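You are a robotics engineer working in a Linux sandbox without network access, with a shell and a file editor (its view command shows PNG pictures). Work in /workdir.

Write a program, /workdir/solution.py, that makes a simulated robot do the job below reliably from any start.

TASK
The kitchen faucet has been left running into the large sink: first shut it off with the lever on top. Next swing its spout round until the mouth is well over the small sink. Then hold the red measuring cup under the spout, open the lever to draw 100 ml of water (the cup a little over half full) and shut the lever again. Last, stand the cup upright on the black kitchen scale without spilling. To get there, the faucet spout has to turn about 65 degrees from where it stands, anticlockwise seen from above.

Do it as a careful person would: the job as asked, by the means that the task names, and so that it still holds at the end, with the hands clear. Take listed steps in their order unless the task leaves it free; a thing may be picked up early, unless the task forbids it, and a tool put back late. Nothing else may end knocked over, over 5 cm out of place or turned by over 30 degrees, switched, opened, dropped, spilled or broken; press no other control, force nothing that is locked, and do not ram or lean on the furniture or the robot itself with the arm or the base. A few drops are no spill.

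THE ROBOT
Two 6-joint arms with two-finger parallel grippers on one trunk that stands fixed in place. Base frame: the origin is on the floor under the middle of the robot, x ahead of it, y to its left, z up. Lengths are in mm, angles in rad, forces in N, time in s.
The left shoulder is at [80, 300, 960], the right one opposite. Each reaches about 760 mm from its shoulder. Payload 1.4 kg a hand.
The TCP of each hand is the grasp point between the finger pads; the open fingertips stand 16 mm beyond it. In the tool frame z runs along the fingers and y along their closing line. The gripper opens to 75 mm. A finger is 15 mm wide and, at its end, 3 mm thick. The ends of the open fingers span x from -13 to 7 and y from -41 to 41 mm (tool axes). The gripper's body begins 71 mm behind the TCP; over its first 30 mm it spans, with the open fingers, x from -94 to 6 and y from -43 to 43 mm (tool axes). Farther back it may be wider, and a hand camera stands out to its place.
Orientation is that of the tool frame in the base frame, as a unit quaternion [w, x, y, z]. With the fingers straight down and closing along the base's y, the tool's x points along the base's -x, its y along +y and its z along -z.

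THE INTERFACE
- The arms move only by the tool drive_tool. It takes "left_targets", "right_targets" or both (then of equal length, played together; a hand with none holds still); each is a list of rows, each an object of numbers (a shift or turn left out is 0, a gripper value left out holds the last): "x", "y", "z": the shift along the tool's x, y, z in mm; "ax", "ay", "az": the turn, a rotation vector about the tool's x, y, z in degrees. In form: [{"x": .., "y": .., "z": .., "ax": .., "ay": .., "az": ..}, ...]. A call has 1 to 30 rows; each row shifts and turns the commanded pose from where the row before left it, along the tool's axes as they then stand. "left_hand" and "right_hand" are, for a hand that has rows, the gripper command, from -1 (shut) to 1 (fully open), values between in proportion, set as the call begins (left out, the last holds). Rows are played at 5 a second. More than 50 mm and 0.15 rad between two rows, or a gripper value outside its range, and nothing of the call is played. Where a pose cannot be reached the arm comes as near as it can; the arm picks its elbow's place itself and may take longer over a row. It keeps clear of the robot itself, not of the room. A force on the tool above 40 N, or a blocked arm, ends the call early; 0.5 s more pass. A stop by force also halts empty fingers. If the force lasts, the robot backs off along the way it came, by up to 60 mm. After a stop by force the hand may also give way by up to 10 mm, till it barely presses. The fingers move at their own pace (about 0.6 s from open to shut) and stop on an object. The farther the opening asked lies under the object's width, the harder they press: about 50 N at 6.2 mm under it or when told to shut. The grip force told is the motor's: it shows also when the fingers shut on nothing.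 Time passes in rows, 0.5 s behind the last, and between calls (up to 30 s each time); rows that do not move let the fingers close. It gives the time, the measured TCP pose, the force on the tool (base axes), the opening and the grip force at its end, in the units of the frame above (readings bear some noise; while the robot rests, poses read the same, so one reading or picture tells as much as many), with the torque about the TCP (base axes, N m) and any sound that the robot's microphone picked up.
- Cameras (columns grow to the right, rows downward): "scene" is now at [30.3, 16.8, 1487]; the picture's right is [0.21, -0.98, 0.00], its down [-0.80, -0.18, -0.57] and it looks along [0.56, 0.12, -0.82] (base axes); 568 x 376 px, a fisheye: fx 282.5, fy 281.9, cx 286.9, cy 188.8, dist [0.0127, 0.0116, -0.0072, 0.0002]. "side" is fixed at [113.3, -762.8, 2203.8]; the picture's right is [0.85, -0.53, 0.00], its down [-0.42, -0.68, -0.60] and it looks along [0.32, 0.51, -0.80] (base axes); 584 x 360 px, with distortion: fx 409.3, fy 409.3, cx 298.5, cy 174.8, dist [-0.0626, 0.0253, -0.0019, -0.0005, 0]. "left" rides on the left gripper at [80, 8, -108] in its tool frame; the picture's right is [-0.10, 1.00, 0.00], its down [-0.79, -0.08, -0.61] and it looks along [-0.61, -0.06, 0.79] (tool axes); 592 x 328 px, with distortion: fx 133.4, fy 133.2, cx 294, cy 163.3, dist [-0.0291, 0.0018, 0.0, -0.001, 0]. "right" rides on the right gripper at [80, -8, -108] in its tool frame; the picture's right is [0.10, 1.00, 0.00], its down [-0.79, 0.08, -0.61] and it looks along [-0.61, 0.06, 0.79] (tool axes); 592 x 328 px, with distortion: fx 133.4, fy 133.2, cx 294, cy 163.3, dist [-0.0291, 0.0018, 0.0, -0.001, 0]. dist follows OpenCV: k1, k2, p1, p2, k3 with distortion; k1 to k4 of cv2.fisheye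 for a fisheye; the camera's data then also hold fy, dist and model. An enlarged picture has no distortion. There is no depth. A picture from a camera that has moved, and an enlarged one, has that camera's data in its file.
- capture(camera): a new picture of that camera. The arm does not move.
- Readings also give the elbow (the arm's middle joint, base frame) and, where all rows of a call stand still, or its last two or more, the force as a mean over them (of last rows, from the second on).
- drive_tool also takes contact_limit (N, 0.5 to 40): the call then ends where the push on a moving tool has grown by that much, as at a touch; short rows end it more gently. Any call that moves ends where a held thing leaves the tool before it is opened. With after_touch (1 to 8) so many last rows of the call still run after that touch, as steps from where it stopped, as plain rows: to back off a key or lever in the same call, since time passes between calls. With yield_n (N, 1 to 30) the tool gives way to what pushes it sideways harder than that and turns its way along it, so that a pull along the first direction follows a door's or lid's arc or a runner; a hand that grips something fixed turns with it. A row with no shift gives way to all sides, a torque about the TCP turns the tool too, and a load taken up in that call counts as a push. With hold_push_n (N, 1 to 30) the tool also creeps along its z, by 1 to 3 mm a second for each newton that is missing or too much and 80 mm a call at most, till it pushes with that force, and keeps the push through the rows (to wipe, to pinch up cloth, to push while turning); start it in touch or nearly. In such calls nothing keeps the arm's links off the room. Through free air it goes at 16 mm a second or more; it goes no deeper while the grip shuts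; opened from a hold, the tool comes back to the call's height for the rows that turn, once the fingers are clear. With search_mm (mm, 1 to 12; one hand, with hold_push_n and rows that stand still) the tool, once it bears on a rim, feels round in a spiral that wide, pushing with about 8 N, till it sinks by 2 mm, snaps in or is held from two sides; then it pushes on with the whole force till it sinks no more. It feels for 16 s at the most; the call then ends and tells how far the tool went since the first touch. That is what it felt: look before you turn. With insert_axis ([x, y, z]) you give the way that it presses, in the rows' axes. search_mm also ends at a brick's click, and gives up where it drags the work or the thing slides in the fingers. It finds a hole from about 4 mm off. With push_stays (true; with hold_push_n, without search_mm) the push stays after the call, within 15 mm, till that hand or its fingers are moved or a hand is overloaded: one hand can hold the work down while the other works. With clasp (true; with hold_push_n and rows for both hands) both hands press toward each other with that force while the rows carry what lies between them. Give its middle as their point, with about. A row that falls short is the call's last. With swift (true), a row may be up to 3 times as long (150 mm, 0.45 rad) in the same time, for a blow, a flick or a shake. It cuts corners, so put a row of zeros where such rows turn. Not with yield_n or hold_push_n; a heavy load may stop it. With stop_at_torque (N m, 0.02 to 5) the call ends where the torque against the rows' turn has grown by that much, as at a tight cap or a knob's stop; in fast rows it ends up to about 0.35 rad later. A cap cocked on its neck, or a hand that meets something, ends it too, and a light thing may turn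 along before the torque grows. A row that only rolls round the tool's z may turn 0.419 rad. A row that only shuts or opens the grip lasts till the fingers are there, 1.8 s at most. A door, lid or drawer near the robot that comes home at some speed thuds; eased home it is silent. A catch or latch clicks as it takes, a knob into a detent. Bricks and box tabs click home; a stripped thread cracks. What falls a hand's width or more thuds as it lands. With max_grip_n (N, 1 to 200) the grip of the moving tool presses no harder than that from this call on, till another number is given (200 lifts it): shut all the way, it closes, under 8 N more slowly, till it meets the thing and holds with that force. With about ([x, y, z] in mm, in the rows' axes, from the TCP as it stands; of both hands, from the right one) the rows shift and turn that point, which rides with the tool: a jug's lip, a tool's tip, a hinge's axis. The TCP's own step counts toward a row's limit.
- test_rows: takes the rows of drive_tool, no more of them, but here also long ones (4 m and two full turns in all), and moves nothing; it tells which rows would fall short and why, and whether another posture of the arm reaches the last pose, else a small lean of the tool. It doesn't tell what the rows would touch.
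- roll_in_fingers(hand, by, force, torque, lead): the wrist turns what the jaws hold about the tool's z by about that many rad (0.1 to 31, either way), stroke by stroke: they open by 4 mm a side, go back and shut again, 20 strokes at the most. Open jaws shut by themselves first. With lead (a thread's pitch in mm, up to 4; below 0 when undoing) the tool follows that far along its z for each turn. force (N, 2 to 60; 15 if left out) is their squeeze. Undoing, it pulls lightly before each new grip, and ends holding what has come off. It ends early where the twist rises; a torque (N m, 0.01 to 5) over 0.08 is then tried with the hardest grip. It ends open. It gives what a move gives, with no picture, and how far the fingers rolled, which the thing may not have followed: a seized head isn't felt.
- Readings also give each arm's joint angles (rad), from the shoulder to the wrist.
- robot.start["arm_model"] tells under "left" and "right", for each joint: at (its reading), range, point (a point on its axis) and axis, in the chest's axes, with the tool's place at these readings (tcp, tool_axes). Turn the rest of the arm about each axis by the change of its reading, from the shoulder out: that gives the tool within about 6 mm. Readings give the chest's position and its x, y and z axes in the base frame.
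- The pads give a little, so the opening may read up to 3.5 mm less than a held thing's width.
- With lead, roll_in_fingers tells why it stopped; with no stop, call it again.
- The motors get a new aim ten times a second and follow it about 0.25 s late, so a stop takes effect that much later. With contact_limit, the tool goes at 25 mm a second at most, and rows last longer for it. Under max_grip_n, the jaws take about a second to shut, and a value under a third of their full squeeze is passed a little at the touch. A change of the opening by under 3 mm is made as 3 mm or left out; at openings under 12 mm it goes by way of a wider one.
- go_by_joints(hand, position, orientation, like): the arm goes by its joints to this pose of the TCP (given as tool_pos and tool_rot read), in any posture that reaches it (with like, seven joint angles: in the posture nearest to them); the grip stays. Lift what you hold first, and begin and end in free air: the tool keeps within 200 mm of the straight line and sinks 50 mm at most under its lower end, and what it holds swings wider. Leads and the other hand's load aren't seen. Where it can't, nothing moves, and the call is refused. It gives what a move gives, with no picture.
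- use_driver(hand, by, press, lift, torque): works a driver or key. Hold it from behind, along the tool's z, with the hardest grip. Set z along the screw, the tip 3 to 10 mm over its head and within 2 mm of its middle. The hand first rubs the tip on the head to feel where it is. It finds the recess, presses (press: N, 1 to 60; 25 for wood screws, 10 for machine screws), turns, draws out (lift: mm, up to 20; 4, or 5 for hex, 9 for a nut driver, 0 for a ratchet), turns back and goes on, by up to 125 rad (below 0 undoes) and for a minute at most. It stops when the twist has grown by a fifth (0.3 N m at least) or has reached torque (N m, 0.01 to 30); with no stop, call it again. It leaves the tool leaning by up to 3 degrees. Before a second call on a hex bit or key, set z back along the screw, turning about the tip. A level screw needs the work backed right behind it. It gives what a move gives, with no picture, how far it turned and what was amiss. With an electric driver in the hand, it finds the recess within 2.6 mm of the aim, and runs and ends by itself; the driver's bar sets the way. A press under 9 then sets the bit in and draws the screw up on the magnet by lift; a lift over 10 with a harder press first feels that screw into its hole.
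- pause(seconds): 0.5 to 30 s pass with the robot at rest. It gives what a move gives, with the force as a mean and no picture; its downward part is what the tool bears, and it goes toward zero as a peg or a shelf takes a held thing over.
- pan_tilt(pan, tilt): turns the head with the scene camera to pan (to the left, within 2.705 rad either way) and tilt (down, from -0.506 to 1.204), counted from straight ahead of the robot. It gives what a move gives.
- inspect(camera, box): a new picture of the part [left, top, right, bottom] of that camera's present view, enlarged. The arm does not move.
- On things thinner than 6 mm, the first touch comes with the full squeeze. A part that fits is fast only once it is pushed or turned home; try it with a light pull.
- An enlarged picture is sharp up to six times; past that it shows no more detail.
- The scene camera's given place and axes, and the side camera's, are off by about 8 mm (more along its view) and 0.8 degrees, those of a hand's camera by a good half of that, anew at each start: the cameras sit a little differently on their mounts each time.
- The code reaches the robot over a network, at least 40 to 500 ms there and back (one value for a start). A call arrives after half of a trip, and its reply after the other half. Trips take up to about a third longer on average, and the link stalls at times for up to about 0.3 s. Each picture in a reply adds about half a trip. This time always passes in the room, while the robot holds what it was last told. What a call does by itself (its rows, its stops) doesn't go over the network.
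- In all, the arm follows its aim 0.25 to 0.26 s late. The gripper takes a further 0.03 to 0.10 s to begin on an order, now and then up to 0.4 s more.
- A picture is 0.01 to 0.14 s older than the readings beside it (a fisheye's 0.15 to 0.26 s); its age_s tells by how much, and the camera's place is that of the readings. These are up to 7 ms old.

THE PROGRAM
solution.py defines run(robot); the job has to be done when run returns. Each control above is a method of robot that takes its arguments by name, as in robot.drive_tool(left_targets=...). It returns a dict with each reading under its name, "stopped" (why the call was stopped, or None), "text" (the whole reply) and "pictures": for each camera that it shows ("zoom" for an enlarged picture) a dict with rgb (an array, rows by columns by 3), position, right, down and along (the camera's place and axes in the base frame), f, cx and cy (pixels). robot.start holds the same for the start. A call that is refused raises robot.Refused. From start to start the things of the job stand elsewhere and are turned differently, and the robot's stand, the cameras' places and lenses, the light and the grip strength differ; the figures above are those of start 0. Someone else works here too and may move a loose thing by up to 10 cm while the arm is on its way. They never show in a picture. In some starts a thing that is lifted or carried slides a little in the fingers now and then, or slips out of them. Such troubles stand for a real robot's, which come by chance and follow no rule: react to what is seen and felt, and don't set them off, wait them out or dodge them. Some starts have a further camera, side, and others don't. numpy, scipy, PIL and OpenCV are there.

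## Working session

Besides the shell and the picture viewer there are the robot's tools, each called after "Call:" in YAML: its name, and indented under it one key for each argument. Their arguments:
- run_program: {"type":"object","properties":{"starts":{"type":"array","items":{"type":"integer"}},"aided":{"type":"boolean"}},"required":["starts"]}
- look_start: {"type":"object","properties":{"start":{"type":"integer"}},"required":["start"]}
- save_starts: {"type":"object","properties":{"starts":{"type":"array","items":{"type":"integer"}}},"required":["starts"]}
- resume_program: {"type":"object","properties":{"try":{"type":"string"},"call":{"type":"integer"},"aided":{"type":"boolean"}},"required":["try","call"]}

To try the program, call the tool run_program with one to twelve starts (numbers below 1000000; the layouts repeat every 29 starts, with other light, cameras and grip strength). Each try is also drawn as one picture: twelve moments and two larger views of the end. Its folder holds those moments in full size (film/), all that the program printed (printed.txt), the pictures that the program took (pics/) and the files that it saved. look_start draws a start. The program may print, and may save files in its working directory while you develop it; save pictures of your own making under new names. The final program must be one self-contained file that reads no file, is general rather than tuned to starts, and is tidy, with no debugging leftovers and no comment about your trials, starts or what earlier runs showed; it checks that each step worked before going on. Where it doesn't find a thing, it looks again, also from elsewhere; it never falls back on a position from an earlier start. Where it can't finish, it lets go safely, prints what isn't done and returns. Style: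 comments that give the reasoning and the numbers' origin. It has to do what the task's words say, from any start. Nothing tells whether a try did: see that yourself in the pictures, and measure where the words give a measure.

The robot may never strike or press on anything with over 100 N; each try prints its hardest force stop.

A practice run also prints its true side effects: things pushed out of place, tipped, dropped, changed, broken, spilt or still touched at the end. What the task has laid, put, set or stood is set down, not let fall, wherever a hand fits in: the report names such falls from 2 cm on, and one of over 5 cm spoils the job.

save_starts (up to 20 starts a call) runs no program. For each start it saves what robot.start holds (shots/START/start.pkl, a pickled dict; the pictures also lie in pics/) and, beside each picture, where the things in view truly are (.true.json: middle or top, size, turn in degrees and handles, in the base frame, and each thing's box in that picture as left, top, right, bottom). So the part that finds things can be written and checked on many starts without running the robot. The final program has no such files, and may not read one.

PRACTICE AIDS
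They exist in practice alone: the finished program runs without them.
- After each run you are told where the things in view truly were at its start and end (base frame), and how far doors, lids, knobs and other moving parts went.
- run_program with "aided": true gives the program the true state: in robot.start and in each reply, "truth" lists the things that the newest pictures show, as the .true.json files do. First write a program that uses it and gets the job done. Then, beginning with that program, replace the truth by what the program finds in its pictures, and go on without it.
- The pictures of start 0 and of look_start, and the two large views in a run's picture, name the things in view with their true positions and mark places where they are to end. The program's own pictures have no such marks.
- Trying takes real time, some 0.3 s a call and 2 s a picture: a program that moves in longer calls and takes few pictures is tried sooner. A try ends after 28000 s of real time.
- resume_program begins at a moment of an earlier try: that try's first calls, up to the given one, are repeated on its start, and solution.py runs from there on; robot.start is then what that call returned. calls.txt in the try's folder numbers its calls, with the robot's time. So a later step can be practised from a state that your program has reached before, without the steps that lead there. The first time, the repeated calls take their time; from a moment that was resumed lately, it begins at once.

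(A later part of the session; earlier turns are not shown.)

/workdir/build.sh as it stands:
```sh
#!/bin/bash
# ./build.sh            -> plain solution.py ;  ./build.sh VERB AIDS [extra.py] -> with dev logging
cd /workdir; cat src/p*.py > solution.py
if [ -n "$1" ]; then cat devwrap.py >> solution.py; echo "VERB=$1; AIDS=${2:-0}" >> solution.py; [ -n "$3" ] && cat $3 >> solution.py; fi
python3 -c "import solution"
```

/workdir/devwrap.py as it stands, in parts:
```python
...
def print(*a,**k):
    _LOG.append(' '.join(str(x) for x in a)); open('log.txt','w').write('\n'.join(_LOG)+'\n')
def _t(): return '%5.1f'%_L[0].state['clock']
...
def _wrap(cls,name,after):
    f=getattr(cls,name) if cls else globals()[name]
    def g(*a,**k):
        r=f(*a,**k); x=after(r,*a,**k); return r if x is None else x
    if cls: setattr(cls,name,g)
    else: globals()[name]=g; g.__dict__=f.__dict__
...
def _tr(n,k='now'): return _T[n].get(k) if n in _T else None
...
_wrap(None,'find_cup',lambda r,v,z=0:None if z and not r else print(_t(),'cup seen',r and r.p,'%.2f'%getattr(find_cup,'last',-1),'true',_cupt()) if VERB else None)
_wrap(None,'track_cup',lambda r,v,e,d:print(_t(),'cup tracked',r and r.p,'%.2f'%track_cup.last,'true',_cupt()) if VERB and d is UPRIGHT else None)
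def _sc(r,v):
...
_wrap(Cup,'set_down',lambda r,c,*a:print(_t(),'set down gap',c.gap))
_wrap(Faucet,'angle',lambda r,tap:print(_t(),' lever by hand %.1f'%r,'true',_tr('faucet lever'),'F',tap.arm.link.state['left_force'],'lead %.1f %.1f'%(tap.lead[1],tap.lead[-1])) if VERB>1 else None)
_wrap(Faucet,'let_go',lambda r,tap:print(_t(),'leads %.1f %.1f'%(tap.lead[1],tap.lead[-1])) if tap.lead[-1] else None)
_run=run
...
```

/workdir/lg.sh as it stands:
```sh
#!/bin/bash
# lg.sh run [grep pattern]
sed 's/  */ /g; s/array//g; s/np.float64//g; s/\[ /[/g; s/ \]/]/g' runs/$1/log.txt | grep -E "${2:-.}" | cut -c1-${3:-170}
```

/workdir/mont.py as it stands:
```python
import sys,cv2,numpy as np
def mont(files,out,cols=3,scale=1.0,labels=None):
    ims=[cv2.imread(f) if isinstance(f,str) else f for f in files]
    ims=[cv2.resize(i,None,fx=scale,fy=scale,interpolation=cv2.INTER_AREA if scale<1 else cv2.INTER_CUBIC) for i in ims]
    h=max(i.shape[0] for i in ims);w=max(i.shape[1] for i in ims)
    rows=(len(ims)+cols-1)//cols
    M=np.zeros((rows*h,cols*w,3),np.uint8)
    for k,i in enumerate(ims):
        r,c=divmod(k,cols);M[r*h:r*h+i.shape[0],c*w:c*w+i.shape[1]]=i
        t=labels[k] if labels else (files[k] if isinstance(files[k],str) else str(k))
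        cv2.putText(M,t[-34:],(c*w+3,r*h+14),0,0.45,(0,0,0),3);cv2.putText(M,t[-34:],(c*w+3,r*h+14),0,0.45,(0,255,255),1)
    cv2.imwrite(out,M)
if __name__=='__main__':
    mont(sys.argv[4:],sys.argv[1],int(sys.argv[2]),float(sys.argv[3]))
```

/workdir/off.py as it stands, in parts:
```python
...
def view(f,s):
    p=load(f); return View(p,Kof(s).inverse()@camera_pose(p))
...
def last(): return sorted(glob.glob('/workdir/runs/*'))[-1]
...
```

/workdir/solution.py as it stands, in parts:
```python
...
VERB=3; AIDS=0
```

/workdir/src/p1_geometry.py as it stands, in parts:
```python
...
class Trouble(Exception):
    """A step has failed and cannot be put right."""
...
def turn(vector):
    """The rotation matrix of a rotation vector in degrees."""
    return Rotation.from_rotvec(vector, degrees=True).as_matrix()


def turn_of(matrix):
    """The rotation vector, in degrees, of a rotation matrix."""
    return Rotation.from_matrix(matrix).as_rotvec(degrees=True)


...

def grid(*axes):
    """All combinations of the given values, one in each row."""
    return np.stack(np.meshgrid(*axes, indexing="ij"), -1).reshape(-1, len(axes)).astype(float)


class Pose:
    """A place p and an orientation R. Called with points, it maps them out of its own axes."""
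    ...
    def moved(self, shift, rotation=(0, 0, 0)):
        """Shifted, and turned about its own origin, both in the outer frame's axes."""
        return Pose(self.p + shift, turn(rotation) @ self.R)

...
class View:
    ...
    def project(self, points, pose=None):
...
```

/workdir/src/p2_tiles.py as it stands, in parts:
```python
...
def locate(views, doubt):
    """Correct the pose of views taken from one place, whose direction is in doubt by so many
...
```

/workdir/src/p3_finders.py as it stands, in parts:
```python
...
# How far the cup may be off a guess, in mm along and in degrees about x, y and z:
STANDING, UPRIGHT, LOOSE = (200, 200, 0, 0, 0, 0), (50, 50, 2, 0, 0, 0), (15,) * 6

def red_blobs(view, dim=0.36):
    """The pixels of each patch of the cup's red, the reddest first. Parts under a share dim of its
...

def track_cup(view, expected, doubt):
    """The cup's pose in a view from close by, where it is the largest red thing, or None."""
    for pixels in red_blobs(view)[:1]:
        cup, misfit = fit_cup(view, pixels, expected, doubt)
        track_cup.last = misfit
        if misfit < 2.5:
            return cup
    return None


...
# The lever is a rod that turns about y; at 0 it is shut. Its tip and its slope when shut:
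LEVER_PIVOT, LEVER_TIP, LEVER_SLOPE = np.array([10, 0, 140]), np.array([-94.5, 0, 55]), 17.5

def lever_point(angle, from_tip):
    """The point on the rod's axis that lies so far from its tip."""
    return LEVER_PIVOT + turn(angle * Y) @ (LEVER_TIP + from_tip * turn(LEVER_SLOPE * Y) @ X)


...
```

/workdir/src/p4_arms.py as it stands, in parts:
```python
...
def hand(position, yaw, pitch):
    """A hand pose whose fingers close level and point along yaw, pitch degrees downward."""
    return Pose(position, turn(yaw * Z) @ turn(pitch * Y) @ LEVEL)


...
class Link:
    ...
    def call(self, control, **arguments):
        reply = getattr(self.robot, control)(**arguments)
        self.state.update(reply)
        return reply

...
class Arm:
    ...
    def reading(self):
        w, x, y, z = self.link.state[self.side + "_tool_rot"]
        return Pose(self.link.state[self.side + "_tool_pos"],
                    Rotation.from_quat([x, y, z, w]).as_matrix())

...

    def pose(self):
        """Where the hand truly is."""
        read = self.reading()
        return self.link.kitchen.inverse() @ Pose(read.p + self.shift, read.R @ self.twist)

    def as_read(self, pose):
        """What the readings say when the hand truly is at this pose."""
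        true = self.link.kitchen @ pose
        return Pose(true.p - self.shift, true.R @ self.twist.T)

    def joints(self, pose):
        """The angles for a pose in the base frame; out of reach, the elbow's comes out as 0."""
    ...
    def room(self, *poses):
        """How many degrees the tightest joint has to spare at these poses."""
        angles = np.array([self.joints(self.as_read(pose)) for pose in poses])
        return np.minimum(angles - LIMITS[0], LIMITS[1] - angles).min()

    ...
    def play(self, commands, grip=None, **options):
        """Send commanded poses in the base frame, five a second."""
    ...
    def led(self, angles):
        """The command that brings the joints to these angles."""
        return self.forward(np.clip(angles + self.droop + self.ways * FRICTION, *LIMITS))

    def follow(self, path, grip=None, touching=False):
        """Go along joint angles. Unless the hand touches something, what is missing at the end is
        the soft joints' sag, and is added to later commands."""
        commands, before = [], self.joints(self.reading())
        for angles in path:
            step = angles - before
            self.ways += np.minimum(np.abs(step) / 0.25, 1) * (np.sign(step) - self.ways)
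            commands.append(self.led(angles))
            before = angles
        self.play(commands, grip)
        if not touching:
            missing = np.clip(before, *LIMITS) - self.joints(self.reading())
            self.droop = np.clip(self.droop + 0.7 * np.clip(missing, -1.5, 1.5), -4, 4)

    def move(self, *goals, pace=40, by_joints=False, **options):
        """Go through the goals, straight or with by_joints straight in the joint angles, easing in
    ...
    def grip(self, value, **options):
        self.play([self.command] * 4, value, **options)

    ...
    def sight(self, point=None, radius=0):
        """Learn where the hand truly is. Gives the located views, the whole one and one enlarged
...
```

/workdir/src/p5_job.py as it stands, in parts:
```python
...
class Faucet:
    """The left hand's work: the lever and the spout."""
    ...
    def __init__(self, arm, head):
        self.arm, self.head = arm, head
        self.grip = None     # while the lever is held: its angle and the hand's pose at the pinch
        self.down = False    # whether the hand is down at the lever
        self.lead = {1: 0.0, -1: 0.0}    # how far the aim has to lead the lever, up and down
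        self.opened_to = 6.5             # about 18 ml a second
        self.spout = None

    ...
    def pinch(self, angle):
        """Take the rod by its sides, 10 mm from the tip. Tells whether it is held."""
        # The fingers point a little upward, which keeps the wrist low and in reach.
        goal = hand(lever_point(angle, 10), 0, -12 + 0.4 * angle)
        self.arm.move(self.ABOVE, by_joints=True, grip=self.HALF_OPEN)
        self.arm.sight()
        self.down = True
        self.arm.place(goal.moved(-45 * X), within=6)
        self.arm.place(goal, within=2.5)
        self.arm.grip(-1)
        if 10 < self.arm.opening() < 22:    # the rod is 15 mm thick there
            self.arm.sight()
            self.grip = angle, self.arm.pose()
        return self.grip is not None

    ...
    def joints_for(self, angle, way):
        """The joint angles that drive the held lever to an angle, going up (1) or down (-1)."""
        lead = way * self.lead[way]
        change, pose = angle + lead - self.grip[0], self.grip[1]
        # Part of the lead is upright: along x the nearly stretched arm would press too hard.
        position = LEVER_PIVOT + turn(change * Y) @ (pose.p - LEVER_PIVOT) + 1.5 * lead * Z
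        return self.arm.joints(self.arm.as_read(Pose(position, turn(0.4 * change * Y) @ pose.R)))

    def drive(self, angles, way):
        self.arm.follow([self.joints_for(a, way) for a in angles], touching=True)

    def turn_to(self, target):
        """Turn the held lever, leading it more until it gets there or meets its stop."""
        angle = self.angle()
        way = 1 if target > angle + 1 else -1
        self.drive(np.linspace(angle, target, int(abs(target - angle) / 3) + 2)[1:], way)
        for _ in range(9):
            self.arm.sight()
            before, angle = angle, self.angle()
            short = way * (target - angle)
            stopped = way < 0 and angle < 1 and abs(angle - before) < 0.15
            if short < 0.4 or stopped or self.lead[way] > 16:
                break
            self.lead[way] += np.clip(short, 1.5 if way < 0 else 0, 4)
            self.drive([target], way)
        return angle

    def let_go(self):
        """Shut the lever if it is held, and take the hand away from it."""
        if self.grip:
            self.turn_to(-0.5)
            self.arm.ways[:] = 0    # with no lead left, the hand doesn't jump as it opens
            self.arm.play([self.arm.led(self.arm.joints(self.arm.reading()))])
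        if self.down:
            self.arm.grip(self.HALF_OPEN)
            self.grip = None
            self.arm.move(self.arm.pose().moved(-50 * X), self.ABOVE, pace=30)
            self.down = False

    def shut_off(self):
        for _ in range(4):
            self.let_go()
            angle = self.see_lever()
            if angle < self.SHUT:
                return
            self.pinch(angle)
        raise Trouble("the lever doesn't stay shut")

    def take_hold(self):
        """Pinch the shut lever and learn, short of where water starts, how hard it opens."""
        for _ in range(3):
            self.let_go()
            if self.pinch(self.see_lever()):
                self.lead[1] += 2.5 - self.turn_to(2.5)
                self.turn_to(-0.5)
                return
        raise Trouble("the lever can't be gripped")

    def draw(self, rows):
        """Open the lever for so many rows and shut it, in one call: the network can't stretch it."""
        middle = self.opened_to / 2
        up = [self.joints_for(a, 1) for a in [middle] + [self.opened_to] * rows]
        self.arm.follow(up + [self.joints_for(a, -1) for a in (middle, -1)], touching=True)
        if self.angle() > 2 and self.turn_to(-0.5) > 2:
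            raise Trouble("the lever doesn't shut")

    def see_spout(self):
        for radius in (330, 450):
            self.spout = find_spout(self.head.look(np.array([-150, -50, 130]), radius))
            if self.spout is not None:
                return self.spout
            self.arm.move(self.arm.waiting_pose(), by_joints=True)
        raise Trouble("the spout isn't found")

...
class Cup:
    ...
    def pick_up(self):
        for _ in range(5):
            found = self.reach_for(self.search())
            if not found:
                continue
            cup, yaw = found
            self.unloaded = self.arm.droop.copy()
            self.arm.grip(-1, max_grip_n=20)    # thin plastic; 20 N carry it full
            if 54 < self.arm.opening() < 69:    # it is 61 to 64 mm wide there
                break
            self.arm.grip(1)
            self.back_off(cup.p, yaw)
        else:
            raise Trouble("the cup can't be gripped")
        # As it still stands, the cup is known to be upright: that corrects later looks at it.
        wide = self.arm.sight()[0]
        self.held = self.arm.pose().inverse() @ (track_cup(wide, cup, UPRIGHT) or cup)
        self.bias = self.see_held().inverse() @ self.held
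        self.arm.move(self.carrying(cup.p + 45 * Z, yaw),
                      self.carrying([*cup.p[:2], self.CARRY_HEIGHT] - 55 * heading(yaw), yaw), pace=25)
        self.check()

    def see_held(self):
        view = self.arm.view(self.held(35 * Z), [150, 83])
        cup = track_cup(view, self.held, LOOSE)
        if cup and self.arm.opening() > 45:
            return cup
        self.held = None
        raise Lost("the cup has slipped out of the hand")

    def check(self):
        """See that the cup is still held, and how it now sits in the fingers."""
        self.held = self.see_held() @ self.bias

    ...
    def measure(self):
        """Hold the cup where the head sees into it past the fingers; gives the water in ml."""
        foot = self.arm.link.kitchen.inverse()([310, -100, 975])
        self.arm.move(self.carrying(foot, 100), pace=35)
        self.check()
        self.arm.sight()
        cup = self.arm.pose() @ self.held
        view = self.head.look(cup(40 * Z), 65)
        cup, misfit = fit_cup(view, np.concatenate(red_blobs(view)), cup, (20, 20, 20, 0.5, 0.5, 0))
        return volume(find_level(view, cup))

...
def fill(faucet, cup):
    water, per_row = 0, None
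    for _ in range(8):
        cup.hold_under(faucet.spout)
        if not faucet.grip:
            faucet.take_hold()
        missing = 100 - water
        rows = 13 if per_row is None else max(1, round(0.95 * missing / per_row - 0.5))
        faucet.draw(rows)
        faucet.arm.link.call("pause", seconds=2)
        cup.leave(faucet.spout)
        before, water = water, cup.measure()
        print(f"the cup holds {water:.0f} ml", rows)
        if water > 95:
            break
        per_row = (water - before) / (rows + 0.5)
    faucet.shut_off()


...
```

```bash
cd /workdir && cat > ed.py <<'E'
def sub(f,a,b):
    f='/workdir/'+f; s=open(f).read(); assert s.count(a)==1,(f,a[:60],s.count(a)); open(f,'w').write(s.replace(a,b))
def between(f,a,b,new):
    """replace from the start of a up to the start of b"""
    f='/workdir/'+f; s=open(f).read(); assert s.count(a)==1,(f,a,s.count(a)); i=s.index(a); j=s.index(b,i+1) if b else len(s)
    open(f,'w').write(s[:i]+new+s[j:])
E
python3 - <<'E'
from ed import *
sub('src/p3_finders.py','STANDING, UPRIGHT, LOOSE = (200, 200, 0, 0, 0, 0), (50, 50, 2, 0, 0, 0), (15,) * 6',
'''STANDING, UPRIGHT = (200, 200, 0, 0, 0, 0), (50, 50, 2, 0, 0, 0)
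PINCHED = (15, 15, 15, 0, 15, 0)    # in tool axes: between the pads it can only turn about y''')
sub('src/p3_finders.py','def track_cup(view, expected, doubt):','def track_cup(view, expected, doubt, **options):')
sub('src/p3_finders.py','red_blobs(view)[:1]','red_blobs(view, **options)[:1]')
sub('src/p5_job.py','track_cup(view, self.held, LOOSE)','track_cup(view, self.held, PINCHED, dim=0)    # the fingers shade its rim')
between('src/p5_job.py','    def turn_to(','    def shut_off','''    def turn_to(self, target):
        """Turn the held lever to an angle short of its stop, and learn what lead that takes."""
        angle = self.angle()
        way = 1 if target > angle else -1
        self.drive(np.linspace(angle, target, int(abs(target - angle) / 2) + 2)[1:], way)
        for _ in range(8):
            self.arm.sight()
            short = way * (target - self.angle())
            self.lead[way] += min(short, 2.5)
            if short < 0.5:
                return
            self.drive([target], way)
        raise Trouble("the lever doesn't turn")

    def shut(self):
        """Shut the held lever and press it lightly on its stop."""
        if self.angle() > 2:
            self.turn_to(1.5)
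        self.drive([0, -1.5], -1)

    def let_go(self):
        """Shut the lever if it is held, and take the hand away from it."""
        if self.grip:
            self.shut()
            self.arm.ways[:] = 0    # with no lead left, the hand doesn't jump as it opens
            self.arm.play([self.arm.led(self.arm.joints(self.arm.reading()))])
        if self.down:
            self.arm.grip(self.HALF_OPEN)
            self.grip = None
            self.arm.move(self.arm.pose().moved(-50 * X), self.ABOVE, pace=30)
            self.down = False

''')
between('src/p5_job.py','    def take_hold(','    def see_spout','''    def take_hold(self):
        """Pinch the shut lever and learn, short of where water starts, how hard it turns."""
        for _ in range(3):
            self.let_go()
            if self.pinch(0):
                self.turn_to(3)
                self.shut()
                return
            self.shut_off()
        raise Trouble("the lever can't be gripped")

    def draw(self, rows):
        """Open the lever for so many rows and shut it, in one call: the network can't stretch it."""
        ramp = np.linspace(-1.5, self.opened_to, 5)
        up = [self.joints_for(a, 1) for a in [*ramp[:-1], *[self.opened_to] * rows]]
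        self.arm.follow(up + [self.joints_for(a, -1) for a in ramp[-2::-1]], touching=True)
        if self.angle() > 2:
            self.shut()

''')
sub('src/p5_job.py','''            self.grip = angle, self.arm.pose()
''','''            self.grip, self.lead = (angle, self.arm.pose()), {1: 0.0, -1: 0.0}
''')
sub('src/p5_job.py','''        self.check()
        self.arm.sight()
        cup = self.arm.pose() @ self.held
        view''','''        self.check()
        cup = self.arm.pose() @ self.held
        view''')
sub('src/p5_job.py','(20, 20, 20, 0.5, 0.5, 0)','(20, 20, 20, 2, 2, 0)')
sub('src/p5_job.py','rows = 13 if per_row is None else max(1, round(0.95 * missing / per_row - 0.5))','rows = 11 if per_row is None else int(np.clip(round(0.95 * missing / per_row - 0.5), 1, 22))')
E
cat > x1.py <<'E'
def _draw(self, rows):
    ramp = np.linspace(-1.5, self.opened_to, 5)
    t0=_L[0].state['clock']
    self.arm.follow([self.joints_for(a, 1) for a in [*ramp[:-1], *[self.opened_to] * max(1,rows-7)]], touching=True)
    t1=_L[0].state['clock']; a=_tr('faucet lever'); F=self.arm.link.state['left_force']
    self.arm.follow([self.joints_for(a, -1) for a in ramp[-2::-1]], touching=True)
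    print('OPEN',a,'for %.2f'%((t1+_L[0].state['clock'])/2-t0-1.75),'F',F[0],self.arm.link.state['left_force'][0],'leads %.1f %.1f'%(self.lead[1],self.lead[-1]))
    if self.angle() > 2: self.shut()
Faucet.draw=_draw
E
./build.sh 2 0 x1.py
```

```text
(no output)
```

Call:
run_program:
  starts: [0,5,20,24]
  aided: true

```text
start 0: the program ran to its end; ended at 88 s after 88 calls; force stops 0; side effects: measure is still touched; picture: runs/016_start0/film.png
truly, at the start (base frame, mm): faucet lever middle [839.0, 250.0, 1071.0], turned to 20.0 degrees (shut 0.0, open 32.0); faucet spout middle [743.0, 291.0, 1029.0], turned to -22.0 degrees (shut -22.0, open 62.0); measuring cup middle [582.0, -193.0, 949.0], turned -49.0 degrees; kitchen scale pan top [618.0, -456.0, 928.0], turned -90.0 degrees; kitchen scale tare button middle [514.0, -511.0, 929.0], slid to -0.0 (shut 0.0, open 2.0); kitchen scale middle [600.0, -456.0, 919.0], turned -90.0 degrees; sponge drawer middle [592.0, -415.0, 675.0], slid to 0.0 (shut 0.0, open 390.0)
truly, at the end (base frame, mm): faucet lever middle [832.0, 250.0, 1064.0], turned to 0.0 degrees (shut 0.0, open 32.0); faucet spout middle [765.0, 175.0, 1029.0], turned to 43.3 degrees (shut -22.0, open 62.0); measuring cup middle [582.0, -192.0, 949.0], turned -49.0 degrees; kitchen scale pan top [618.0, -456.0, 928.0], turned -90.0 degrees; measuring cup middle [800.0, -326.0, 949.0], turned 0.0 degrees; kitchen scale middle [600.0, -456.0, 919.0], turned -90.0 degrees; sink stopper middle [855.0, -50.0, 924.0], turned 0.0 degrees; kitchen scale tare button middle [514.0, -511.0, 929.0], slid to -0.0 (shut 0.0, open 2.0); sponge drawer middle [592.0, -415.0, 675.0], slid to 0.0 (shut 0.0, open 390.0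); sponge middle [835.0, 610.0, 925.0]; disposal switch middle [948.0, -430.0, 1026.0], turned to -0.0 degrees (shut 0.0, open 36.0)
truly, parts that move: faucet lever turns from 0 (shut) to 32 (open) degrees: 20 at the start, -0 to 20 on the way, 0 at the end; faucet spout turns from -22 (shut) to 62 (open) degrees: -22 at the start, -22 to 43.3 on the way, 43.3 at the end; kitchen scale tare button slides from 0 (shut) to 2 (open) mm: -0 at the start, -0 to -0 on the way, -0 at the end; sponge drawer slides from 0 (shut) to 390 (open) mm: 0 at the start, 0 to 0 on the way, 0 at the end; blind vane seventeen turns from 0 (shut) to 70 (open) degrees: 0 at the start, 0 to 0 on the way, 0 at the end; blind vane eighteen turns from 0 (shut) to 70 (open) degrees: 0 at the start, 0 to 0 on the way, 0 at the end; blind vane sixteen turns from 0 (shut) to 70 (open) degrees: 0 at the start, 0 to 0 on the way, 0 at the end; disposal switch turns from 0 (shut) to 36 (open) degrees: -0 at the start, -0 to -0 on the way, -0 at the end
 File "solution.py", line 1210, in g
    r=f(*a,**k); x=after(r,*a,**k); return r if x is None else x
                   ~~~~~^^^^^^^^^^
TypeError: <lambda>() got an unexpected keyword argument 'dim'

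calls 88  86.7

start 5: the program ran to its end; ended at 85 s after 98 calls; force stops 0; side effects: measure is still touched; picture: runs/016_start5/film.png
truly, at the start (base frame, mm): faucet lever middle [789.0, 250.0, 1071.0], turned to 20.0 degrees (shut 0.0, open 32.0); faucet spout middle [693.0, 291.0, 1029.0], turned to -22.0 degrees (shut -22.0, open 62.0); measuring cup middle [521.0, -224.0, 949.0], turned 143.0 degrees; kitchen scale pan top [655.0, -380.0, 928.0], turned -90.0 degrees; kitchen scale tare button middle [551.0, -435.0, 929.0], slid to -0.0 (shut 0.0, open 2.0); lime peel middle [435.0, -817.0, 923.0], turned 15.0 degrees; kitchen scale middle [637.0, -380.0, 919.0], turned -90.0 degrees; dessert plate middle [435.0, -850.0, 920.0], turned 0.0 degrees; orange peel middle [409.0, -865.0, 923.0], turned 14.0 degrees
truly, at the end (base frame, mm): faucet lever middle [782.0, 250.0, 1064.0], turned to 0.0 degrees (shut 0.0, open 32.0); faucet spout middle [714.0, 176.0, 1029.0], turned to 42.6 degrees (shut -22.0, open 62.0); measuring cup middle [451.0, -232.0, 949.0], turned 155.0 degrees; kitchen scale pan top [655.0, -380.0, 928.0], turned -90.0 degrees; kitchen scale tare button middle [551.0, -435.0, 929.0], slid to -0.0 (shut 0.0, open 2.0); kitchen scale middle [637.0, -380.0, 919.0], turned -90.0 degrees; sponge drawer middle [542.0, -415.0, 675.0], slid to 0.0 (shut 0.0, open 390.0); measuring cup middle [837.0, -250.0, 949.0], turned 0.0 degrees; sink stopper middle [805.0, -50.0, 924.0], turned 0.0 degrees; sponge middle [785.0, 610.0, 925.0]
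truly, parts that move: faucet lever turns from 0 (shut) to 32 (open) degrees: 20 at the start, -0 to 20 on the way, 0 at the end; faucet spout turns from -22 (shut) to 62 (open) degrees: -22 at the start, -22 to 42.6 on the way, 42.6 at the end; kitchen scale tare button slides from 0 (shut) to 2 (open) mm: -0 at the start, -0 to -0 on the way, -0 at the end; blind vane seventeen turns from 0 (shut) to 70 (open) degrees: 0 at the start, 0 to 0 on the way, 0 at the end; blind vane eighteen turns from 0 (shut) to 70 (open) degrees: 0 at the start, 0 to 0 on the way, 0 at the end; blind vane sixteen turns from 0 (shut) to 70 (open) degrees: 0 at the start, 0 to 0 on the way, 0 at the end; sponge drawer slides from 0 (shut) to 390 (open) mm: 0 at the start, 0 to 0 on the way, 0 at the end
 File "solution.py", line 1210, in g
    r=f(*a,**k); x=after(r,*a,**k); return r if x is None else x
                   ~~~~~^^^^^^^^^^
TypeError: <lambda>() got an unexpected keyword argument 'dim'

calls 98  84.8

start 20: the program ran to its end; ended at 61 s after 69 calls; force stops 1, the hardest at 44 N; side effects: tap lever is still touched; picture: runs/016_start20/film.png
truly, at the start (base frame, mm): faucet lever middle [839.0, 250.0, 1071.0], turned to 20.0 degrees (shut 0.0, open 32.0); faucet spout middle [743.0, 291.0, 1029.0], turned to -22.0 degrees (shut -22.0, open 62.0); measuring cup middle [726.0, -234.0, 949.0], turned 106.0 degrees; kitchen scale pan top [680.0, -380.0, 928.0], turned -90.0 degrees; kitchen scale tare button middle [576.0, -435.0, 929.0], slid to -0.0 (shut 0.0, open 2.0); kitchen scale middle [662.0, -380.0, 919.0], turned -90.0 degrees; sponge drawer middle [592.0, -415.0, 675.0], slid to 0.0 (shut 0.0, open 390.0)
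truly, at the end (base frame, mm): faucet lever middle [832.0, 250.0, 1064.0], turned to -0.0 degrees (shut 0.0, open 32.0); faucet spout middle [743.0, 291.0, 1029.0], turned to -22.0 degrees (shut -22.0, open 62.0); measuring cup middle [726.0, -234.0, 949.0], turned 106.0 degrees; kitchen scale pan top [680.0, -380.0, 928.0], turned -90.0 degrees; kitchen scale tare button middle [576.0, -435.0, 929.0], slid to -0.0 (shut 0.0, open 2.0); sink stopper middle [855.0, -50.0, 924.0], turned 0.0 degrees; sponge middle [835.0, 610.0, 925.0]; kitchen scale middle [662.0, -380.0, 919.0], turned -90.0 degrees
truly, parts that move: faucet lever turns from 0 (shut) to 32 (open) degrees: 20 at the start, -0 to 20 on the way, -0 at the end; faucet spout turns from -22 (shut) to 62 (open) degrees: -22 at the start, -22 to -22 on the way, -22 at the end; kitchen scale tare button slides from 0 (shut) to 2 (open) mm: -0 at the start, -0 to -0 on the way, -0 at the end; sponge drawer slides from 0 (shut) to 390 (open) mm: 0 at the start, 0 to 0 on the way, 0 at the end; blind vane seventeen turns from 0 (shut) to 70 (open) degrees: 0 at the start, 0 to 0 on the way, 0 at the end; blind vane eighteen turns from 0 (shut) to 70 (open) degrees: 0 at the start, 0 to 0 on the way, 0 at the end; blind vane sixteen turns from 0 (shut) to 70 (open) degrees: 0 at the start, 0 to 0 on the way, 0 at the end; blind vane nineteen turns from 0 (shut) to 70 (open) degrees: 0 at the start, 0 to 0 on the way, 0 at the end
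n_path>.Bump: the left arm was stopped: stopped in row 2 (left hand): the force on the tool passed its limit at 44 N (the readings are from after the stop); the commanded pose is now the measured one

calls 69  61.4

start 24: the program ran to its end; ended at 87 s after 81 calls; force stops 0; side effects: measure is still touched; picture: runs/016_start24/film.png
truly, at the start (base frame, mm): faucet lever middle [739.0, 0.0, 1071.0], turned to 20.0 degrees (shut 0.0, open 32.0); faucet spout middle [643.0, 41.0, 1029.0], turned to -22.0 degrees (shut -22.0, open 62.0); measuring cup middle [394.0, -547.0, 949.0], turned 29.0 degrees; kitchen scale pan top [583.0, -630.0, 928.0], turned -90.0 degrees; sponge middle [735.0, 360.0, 925.0]; sink stopper middle [755.0, -300.0, 924.0], turned 0.0 degrees; kitchen scale middle [565.0, -630.0, 919.0], turned -90.0 degrees; kitchen scale tare button middle [479.0, -685.0, 929.0], slid to -0.0 (shut 0.0, open 2.0); measuring cup middle [765.0, -500.0, 949.0], turned 0.0 degrees; sponge drawer middle [492.0, -665.0, 675.0], slid to 0.0 (shut 0.0, open 390.0)
truly, at the end (base frame, mm): faucet lever middle [732.0, 0.0, 1064.0], turned to -0.0 degrees (shut 0.0, open 32.0); faucet spout middle [666.0, -76.0, 1029.0], turned to 43.9 degrees (shut -22.0, open 62.0); measuring cup middle [394.0, -547.0, 949.0], turned 29.0 degrees; kitchen scale pan top [583.0, -630.0, 928.0], turned -90.0 degrees; kitchen scale tare button middle [479.0, -685.0, 929.0], slid to -0.0 (shut 0.0, open 2.0); kitchen scale middle [565.0, -630.0, 919.0], turned -90.0 degrees; sponge drawer middle [492.0, -665.0, 675.0], slid to 0.0 (shut 0.0, open 390.0); measuring cup middle [765.0, -500.0, 949.0], turned 0.0 degrees; sponge middle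 [735.0, 360.0, 925.0]; sink stopper middle [755.0, -300.0, 924.0], turned 0.0 degrees
truly, parts that move: faucet lever turns from 0 (shut) to 32 (open) degrees: 20 at the start, -0 to 20 on the way, -0 at the end; faucet spout turns from -22 (shut) to 62 (open) degrees: -22 at the start, -22 to 43.9 on the way, 43.9 at the end; kitchen scale tare button slides from 0 (shut) to 2 (open) mm: -0 at the start, -0 to -0 on the way, -0 at the end; sponge drawer slides from 0 (shut) to 390 (open) mm: 0 at the start, 0 to 0 on the way, 0 at the end; blind vane seventeen turns from 0 (shut) to 70 (open) degrees: 0 at the start, 0 to 0 on the way, 0 at the end; blind vane eighteen turns from 0 (shut) to 70 (open) degrees: 0 at the start, 0 to 0 on the way, 0 at the end; blind vane sixteen turns from 0 (shut) to 70 (open) degrees: 0 at the start, 0 to 0 on the way, 0 at the end
 File "solution.py", line 1210, in g
    r=f(*a,**k); x=after(r,*a,**k); return r if x is None else x
                   ~~~~~^^^^^^^^^^
TypeError: <lambda>() got an unexpected keyword argument 'dim'

calls 81  85.5
```

```bash
cd /workdir && sed -i 's/lambda r,v,e,d:print/lambda r,v,e,d,**k:print/' devwrap.py; ./lg.sh 016_start20 "" 130| grep -v "^ *File\|^ *~\|^ *r=f" | sed 's/lever by hand/LH/' | head -24; for s in 0 5 24; do ./lg.sh 016_start$s "by hand|lever seen|cup" 100 | sed 's/lever by hand/LH/' | awk '!s[$1]++'; echo; done
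```

```text
 12.3 calib left True (([-4.2, 0.8, 4.]), (2.842223558859331))
 12.3 calib right True (([-2.9, 0.1, 1.8]), (0.617413924462566))
 16.8 lever seen 21.5 true 20.0
 23.1 sight left [-96. -3.6 222.7] [-0.2 -3.5 -0.1] shift [-3.2 2.7 -3.7] hits 141 0.98 F [-6.1, -0.1, -0.8]
 36.3 grip left -1 0.0
 38.1 grip left 0.3 49.0
 43.5 lever seen 20.5 true 20.0
 50.3 sight left [-95.7 -1.3 218.3] [-0.1 -3.7 0.] shift [-3.1 4.1 -3.2] hits 140 0.98 F [-5.8, -0.1, -1.3]
 53.8 sight left [-50.5 -1.8 218.8] [-0.1 -3.9 0.] shift [-2.5 2.9 -3.5] hits 111 0.98 F [-12.2, 1.0, -2.1]
 55.9 grip left -1 16.2
 55.9 sight left [-50.6 0.6 218.3] [0.3 -3.8 0.] shift [-3. 3.4 -4.1] hits 105 0.95 F [-6.9, 0.7, -0.2]
 55.9 LH 20.5 true 20.0 F [-6.9, 0.7, -0.2] lead 0.0 0.0
 55.9 LH 20.5 true 20.0 F [-6.9, 0.7, -0.2] lead 0.0 0.0
 58.8 sight left [-69.8 0.6 198.1] [-0. -13.2 -0.1] shift [-1.5 5. -4.7] hits 130 0.98 F [12.4, -0.9, 1.7]
 58.8 LH 4.3 true 3.2 F [12.4, -0.9, 1.7] lead 0.0 0.0
 59.9 sight left [-72.8 0.5 193.7] [-0. -14.2 -0.1] shift [-1.1 5.9 -4.9] hits 135 0.98 F [18.2, -1.1, 2.2]
 59.9 LH 1.2 true -0.0 F [18.2, -1.1, 2.2] lead 0.0 2.5
 61.4 !! stopped in row 2 (left hand): the force on the tool passed its limit at 44 N (the readings are from after the stop); the 
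Traceback (most recent call last):

 13.6 lever seen 20.75 true 20.0
 25.7 LH 20.8 true 19.9 F [-4.2, 1.0, 0.2] lead 0.0 0.0
 28.5 LH 5.2 true 4.2 F [10.8, -1.0, 2.1] lead 0.0 0.0
 29.6 LH 1.2 true -0.0 F [13.4, -1.1, 1.3] lead 0.0 2.5
 39.0 lever seen 0.75 true 0.0
 61.0 cup seen [-287.5 -468.2 18.] 0.99 true (([-274., -474., 39.]), 0)
 64.1 cup tracked [-271.9 -473.1 -0.6] 0.82 true (([-274., -474., 39.]), 0)
 66.3 cup tracked [-341.4 -477.9 -0.1] 0.36 true (([-342., -479., 39.]), 0)
 71.1 cup seen [-359.9 -475. 18.] 0.99 true (([-344., -482., 39.]), 0)
 74.0 cup tracked [-343.2 -481.5 0.1] 0.72 true (([-344., -482., 39.]), 0)
 78.2 cup tracked [-341. -481.3 0.4] 0.57 true (([-344., -482., 39.]), 0)
 82.0 cup tracked [-342.8 -481.4 1.7] 0.72 true (([-344., -482., 39.]), 0)
 84.8 cup tracked [-342.7 -481.2 1.1] 0.85 true (([-344., -482., 39.]), 0)
 cup.pick_up()
 cup = track_cup(view, self.held, PINCHED, dim=0) # the fingers shade its rim

 18.7 lever seen 21.0 true 20.0
 31.5 LH 21.0 true 20.0 F [-2.5, 0.8, 0.9] lead 0.0 0.0
 34.9 LH 3.1 true 1.7 F [9.5, -4.2, 0.6] lead 0.0 0.0
 36.6 LH 1.5 true 0.1 F [8.8, -4.3, 0.9] lead 0.0 1.6
 47.5 lever seen 0.75 true -0.0
 73.3 cup seen [-360.9 -531.6 18.] 0.77 true (([-351., -547., 39.]), 0)
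 76.5 cup tracked [-344.4 -549.2 -1.6] 0.77 true (([-351., -547., 39.]), 0)
 79.7 cup tracked [-346.9 -546.8 1.3] 0.27 true (([-351., -547., 39.]), 0)
 82.3 cup tracked [-346. -548.6 2.1] 0.54 true (([-351., -547., 39.]), 0)
 85.5 cup tracked [-348.4 -545.7 1.8] 0.69 true (([-351., -547., 39.]), 0)
 cup.pick_up()
 cup = track_cup(view, self.held, PINCHED, dim=0) # the fingers shade its rim
```

```bash
cd /workdir && sed -n 14,44p runs/016_start20/calls.txt | awk '{print $1,$2,$4}' | tr '\n' ';'; ls runs/016_start20/pics/*left.png | xargs -n1 basename | tr '\n' ' '; ls runs/016_start20/film
```

```text
14 16.9 inspect;15 17.3 capture;16 17.5 inspect;17 20.0 drive_tool;18 20.1 capture;19 20.2 inspect;20 22.3 drive_tool;21 23.1 drive_tool;22 23.2 capture;23 23.3 inspect;24 26.2 drive_tool;25 27.0 drive_tool;26 28.0 drive_tool;27 28.8 drive_tool;28 28.8 capture;29 29.0 inspect;30 30.0 drive_tool;31 30.8 drive_tool;32 31.6 drive_tool;33 31.7 capture;34 31.8 inspect;35 32.8 drive_tool;36 33.6 drive_tool;37 34.4 drive_tool;38 34.4 capture;39 34.5 inspect;40 36.3 drive_tool;41 38.1 drive_tool;42 41.3 drive_tool;43 43.5 drive_tool;44 43.5 capture;000_left.png 010_left.png 015_left.png 017_left.png 021_left.png 026_left.png 033_left.png 038_left.png 044_left.png 051_left.png 053_left.png 057_left.png 062_left.png 067_left.png 070_left.png 074_left.png 077_left.png 00_0s.png
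01_7s.png
02_12s.png
03_12s.png
04_17s.png
05_23s.png
06_34s.png
07_41s.png
08_47s.png
09_53s.png
10_59s.png
11_61s.png
```

```bash
cd /workdir && cat > t9.py <<'E'
from off import *
ims=[]
for n in (33,38,44,67,70):
    w=view(f'runs/016_start20/pics/{n:03d}_left',20); z=view(f'runs/016_start20/pics/{n+1:03d}_zoom',20); z.pose=w.pose
    rep=w.pose; ok=locate([w,z],7); print(n,ok,locate.last[:2],w.pose.p,rep.p,turn_of(w.pose.R@rep.R.T))
    S=4; c=np.array([294,165])
    a=cv2.resize(w.rgb[c[1]-60:c[1]+50,c[0]-45:c[0]+65,::-1],None,fx=S,fy=S,interpolation=cv2.INTER_CUBIC)
    for u in (w.project(np.array([lever_point(20,k) for k in (0,10,20,40)]))-(c-[45,60])+.5)*S: cv2.circle(a,tuple(u.astype(int)),3,(0,255,0),-1)
    ims.append(a)
cv2.imwrite('v/a.png',np.vstack([np.hstack(ims[:3]),np.hstack(ims[3:]+[ims[0]*0])]))
E
python3 t9.py
```

```text
33 True (np.int64(258), np.float64(0.9847328244274809)) [-152.8   11.9   92.1] [-155.4   10.8   91.6] [2.5 0.5 0.6]
38 True (np.int64(264), np.float64(0.9814126394052045)) [-150.9   10.8   86.3] [-154.1    8.7   86.1] [2.5 0.5 0.6]
44 True (np.int64(273), np.float64(0.975)) [-154.1   11.3   88. ] [-157.1    7.9   88.2] [2.5 0.6 0.7]
67 True (np.int64(111), np.float64(0.9823008849557522)) [-148.7    8.3  135.7] [-151.5    7.6  134.3] [2.4 0.5 0.9]
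70 True (np.int64(105), np.float64(0.9459459459459459)) [-149.    10.   135.3] [-151.2    8.8  134.4] [2.4 0.5 1. ]
```

View /workdir/v/a.png

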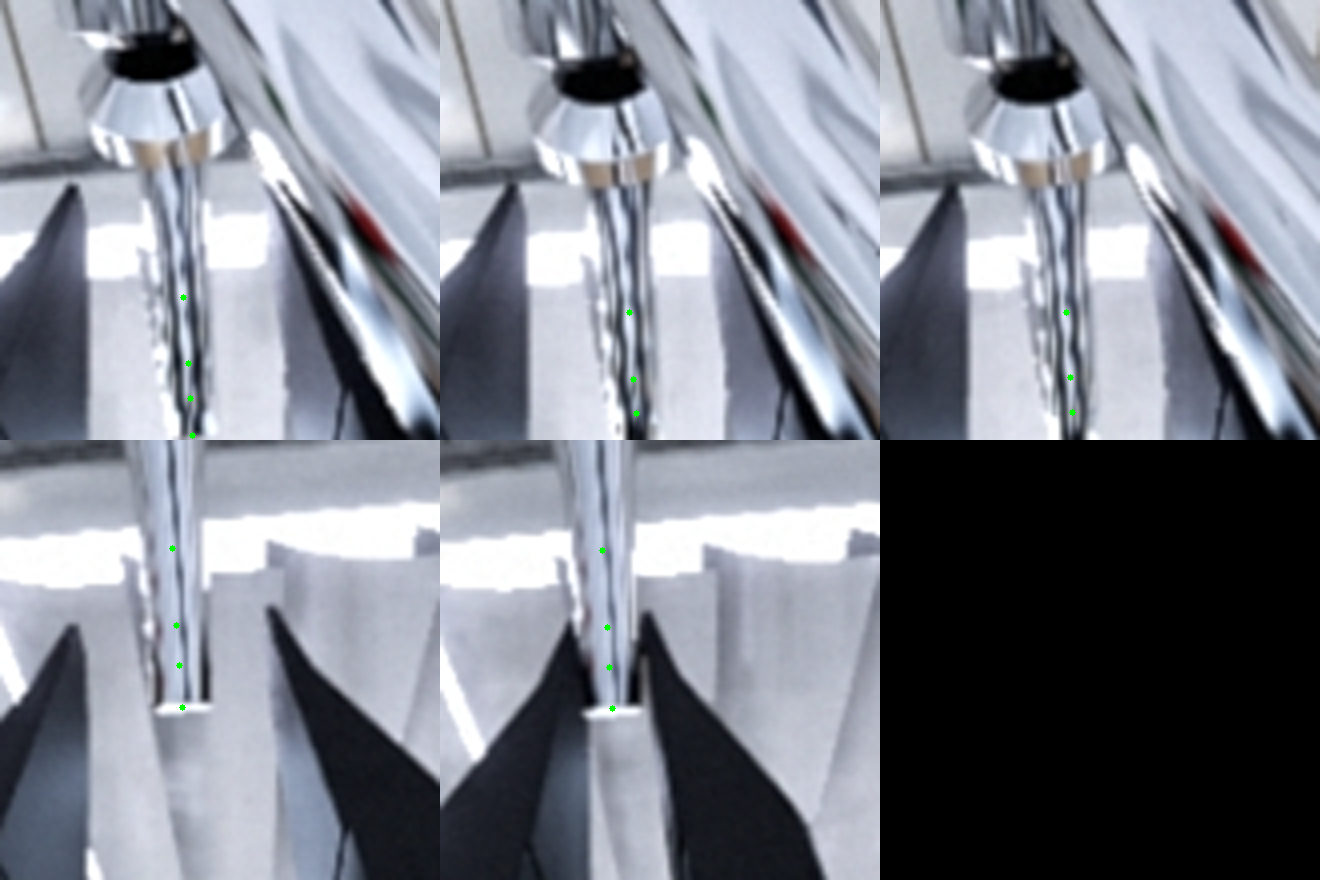

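```bash
cd /workdir && python3 - <<'E'
from ed import *
sub('src/p4_arms.py','''            self.droop = np.clip(self.droop + 0.7 * np.clip(missing, -1.5, 1.5), -4, 4)
''','''            self.droop = capped(self.droop + 0.7 * capped(missing, 1.5), 4)
''')
sub('src/p1_geometry.py','''def grid(*axes):''','''def capped(values, limit):
    """The values, all scaled down alike so that none passes the limit."""
    return values * limit / max(limit, np.abs(values).max())


def grid(*axes):''')
sub('src/p4_arms.py','''    def pose(self):
        """Where the hand truly is."""''','''    def force(self):
        return np.array(self.link.state[self.side + "_force"])

    def pose(self):
        """Where the hand truly is."""''')
sub('src/p3_finders.py','np.array([-94.5, 0, 55])','np.array([-94.2, 0, 55.5])')
sub('src/p5_job.py','''        goal = hand(lever_point(angle, 10), 0, -12 + 0.4 * angle)
''','''        goals = [hand(lever_point(angle, 10), 0, pitch) for pitch in (-12, -16, -20)]
        goal = next((goal for goal in goals if self.arm.room(goal) > 15), goals[-1])
''')
sub('src/p5_job.py','''        lead = way * self.lead[way]
        change, pose = angle + lead - self.grip[0], self.grip[1]
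        # Part of the lead is upright: along x the nearly stretched arm would press too hard.
        position = LEVER_PIVOT + turn(change * Y) @ (pose.p - LEVER_PIVOT) + 1.5 * lead * Z
        return self.arm.joints(self.arm.as_read(Pose(position, turn(0.4 * change * Y) @ pose.R)))

    def drive(self, angles, way):
        self.arm.follow([self.joints_for(a, way) for a in angles], touching=True)
''','''        change, pose = angle + way * self.lead[way] - self.grip[0], self.grip[1]
        position = LEVER_PIVOT + turn(change * Y) @ (pose.p - LEVER_PIVOT)
        return self.arm.joints(self.arm.as_read(Pose(position, pose.R)))

    def drive(self, *legs):
        """Drive the held lever through lists of angles, each given with its way, in one call."""
        self.aim = legs[-1][0][-1]
        self.arm.follow([self.joints_for(a, way) for angles, way in legs for a in angles],
                        touching=True)
''')
sub('src/p5_job.py','self.drive(np.linspace(angle, target, int(abs(target - angle) / 2) + 2)[1:], way)','self.drive((np.linspace(angle, target, int(abs(target - angle) / 2) + 2)[1:], way))')
sub('src/p5_job.py','self.drive([target], way)','self.drive(([target], way))')
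sub('src/p5_job.py','''        self.drive([0, -1.5], -1)
''','''        # Along x the stretched arm is stiff: a degree past the stop adds up to 10 N to the 10 to
        # 15 N that turning the lever reads.
        while self.aim > -2 and self.arm.force()[0] < 19:
            self.drive(([self.aim - 0.75], -1))
''')
between('src/p5_job.py','        ramp = np.linspace(-1.5','    def see_spout','''        ramp = np.linspace(-0.5, self.opened_to, 5)[:-1]
        self.drive(([*ramp, *[self.opened_to] * rows], 1), (ramp[::-1], -1))
        if self.angle() > 2:
            self.shut()

''')
sub('src/p5_job.py','''        self.opened_to = 6.5 ''','''        self.aim = 0.0                   # the angle that it was last driven to
        self.opened_to = 7.0 ''')
sub('src/p5_job.py','''            self.grip, self.lead = (angle, self.arm.pose()), {1: 0.0, -1: 0.0}
''','''            self.grip, self.aim, self.lead = (angle, self.arm.pose()), angle, {1: 0.0, -1: 0.0}
''')
sub('devwrap.py',"_wrap(Faucet,'let_go'","_wrap(Faucet,'drive',lambda r,tap,*a:print(_t(),' drive to %.1f'%tap.aim,'true',_tr('faucet lever'),'F',tap.arm.force()[0],'lead %.1f %.1f'%(tap.lead[1],tap.lead[-1]),'bend %.0f'%tap.arm.joints(tap.arm.reading())[2]) if VERB>1 else None)\n#_wrap(Faucet,'let_go'")
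sub('devwrap.py',"""' lever by hand %.1f'%r,'true',_tr('faucet lever'),'F',tap.arm.link.state['left_force'],'lead %.1f %.1f'%(tap.lead[1],tap.lead[-1]))""","' LH %.1f'%r)")
E
cat > x1.py <<'E'
def _draw(self, rows):
    ramp = np.linspace(-.5, self.opened_to, 5)[:-1]
    t0=_L[0].state['clock']
    self.drive(([*ramp, *[self.opened_to] * max(1,rows-6)],1))
    t1=_L[0].state['clock']; a=_tr('faucet lever'); F=self.arm.link.state['left_force']
    self.drive((ramp[::-1],-1))
    print('OPEN',a,'for %.2f'%(_L[0].state['clock']-t1+.2*max(1,rows-6)-.6))
    if self.angle() > 2: self.shut()
Faucet.draw=_draw
E
./build.sh 2 0 x1.py
```

```text
(no output)
```

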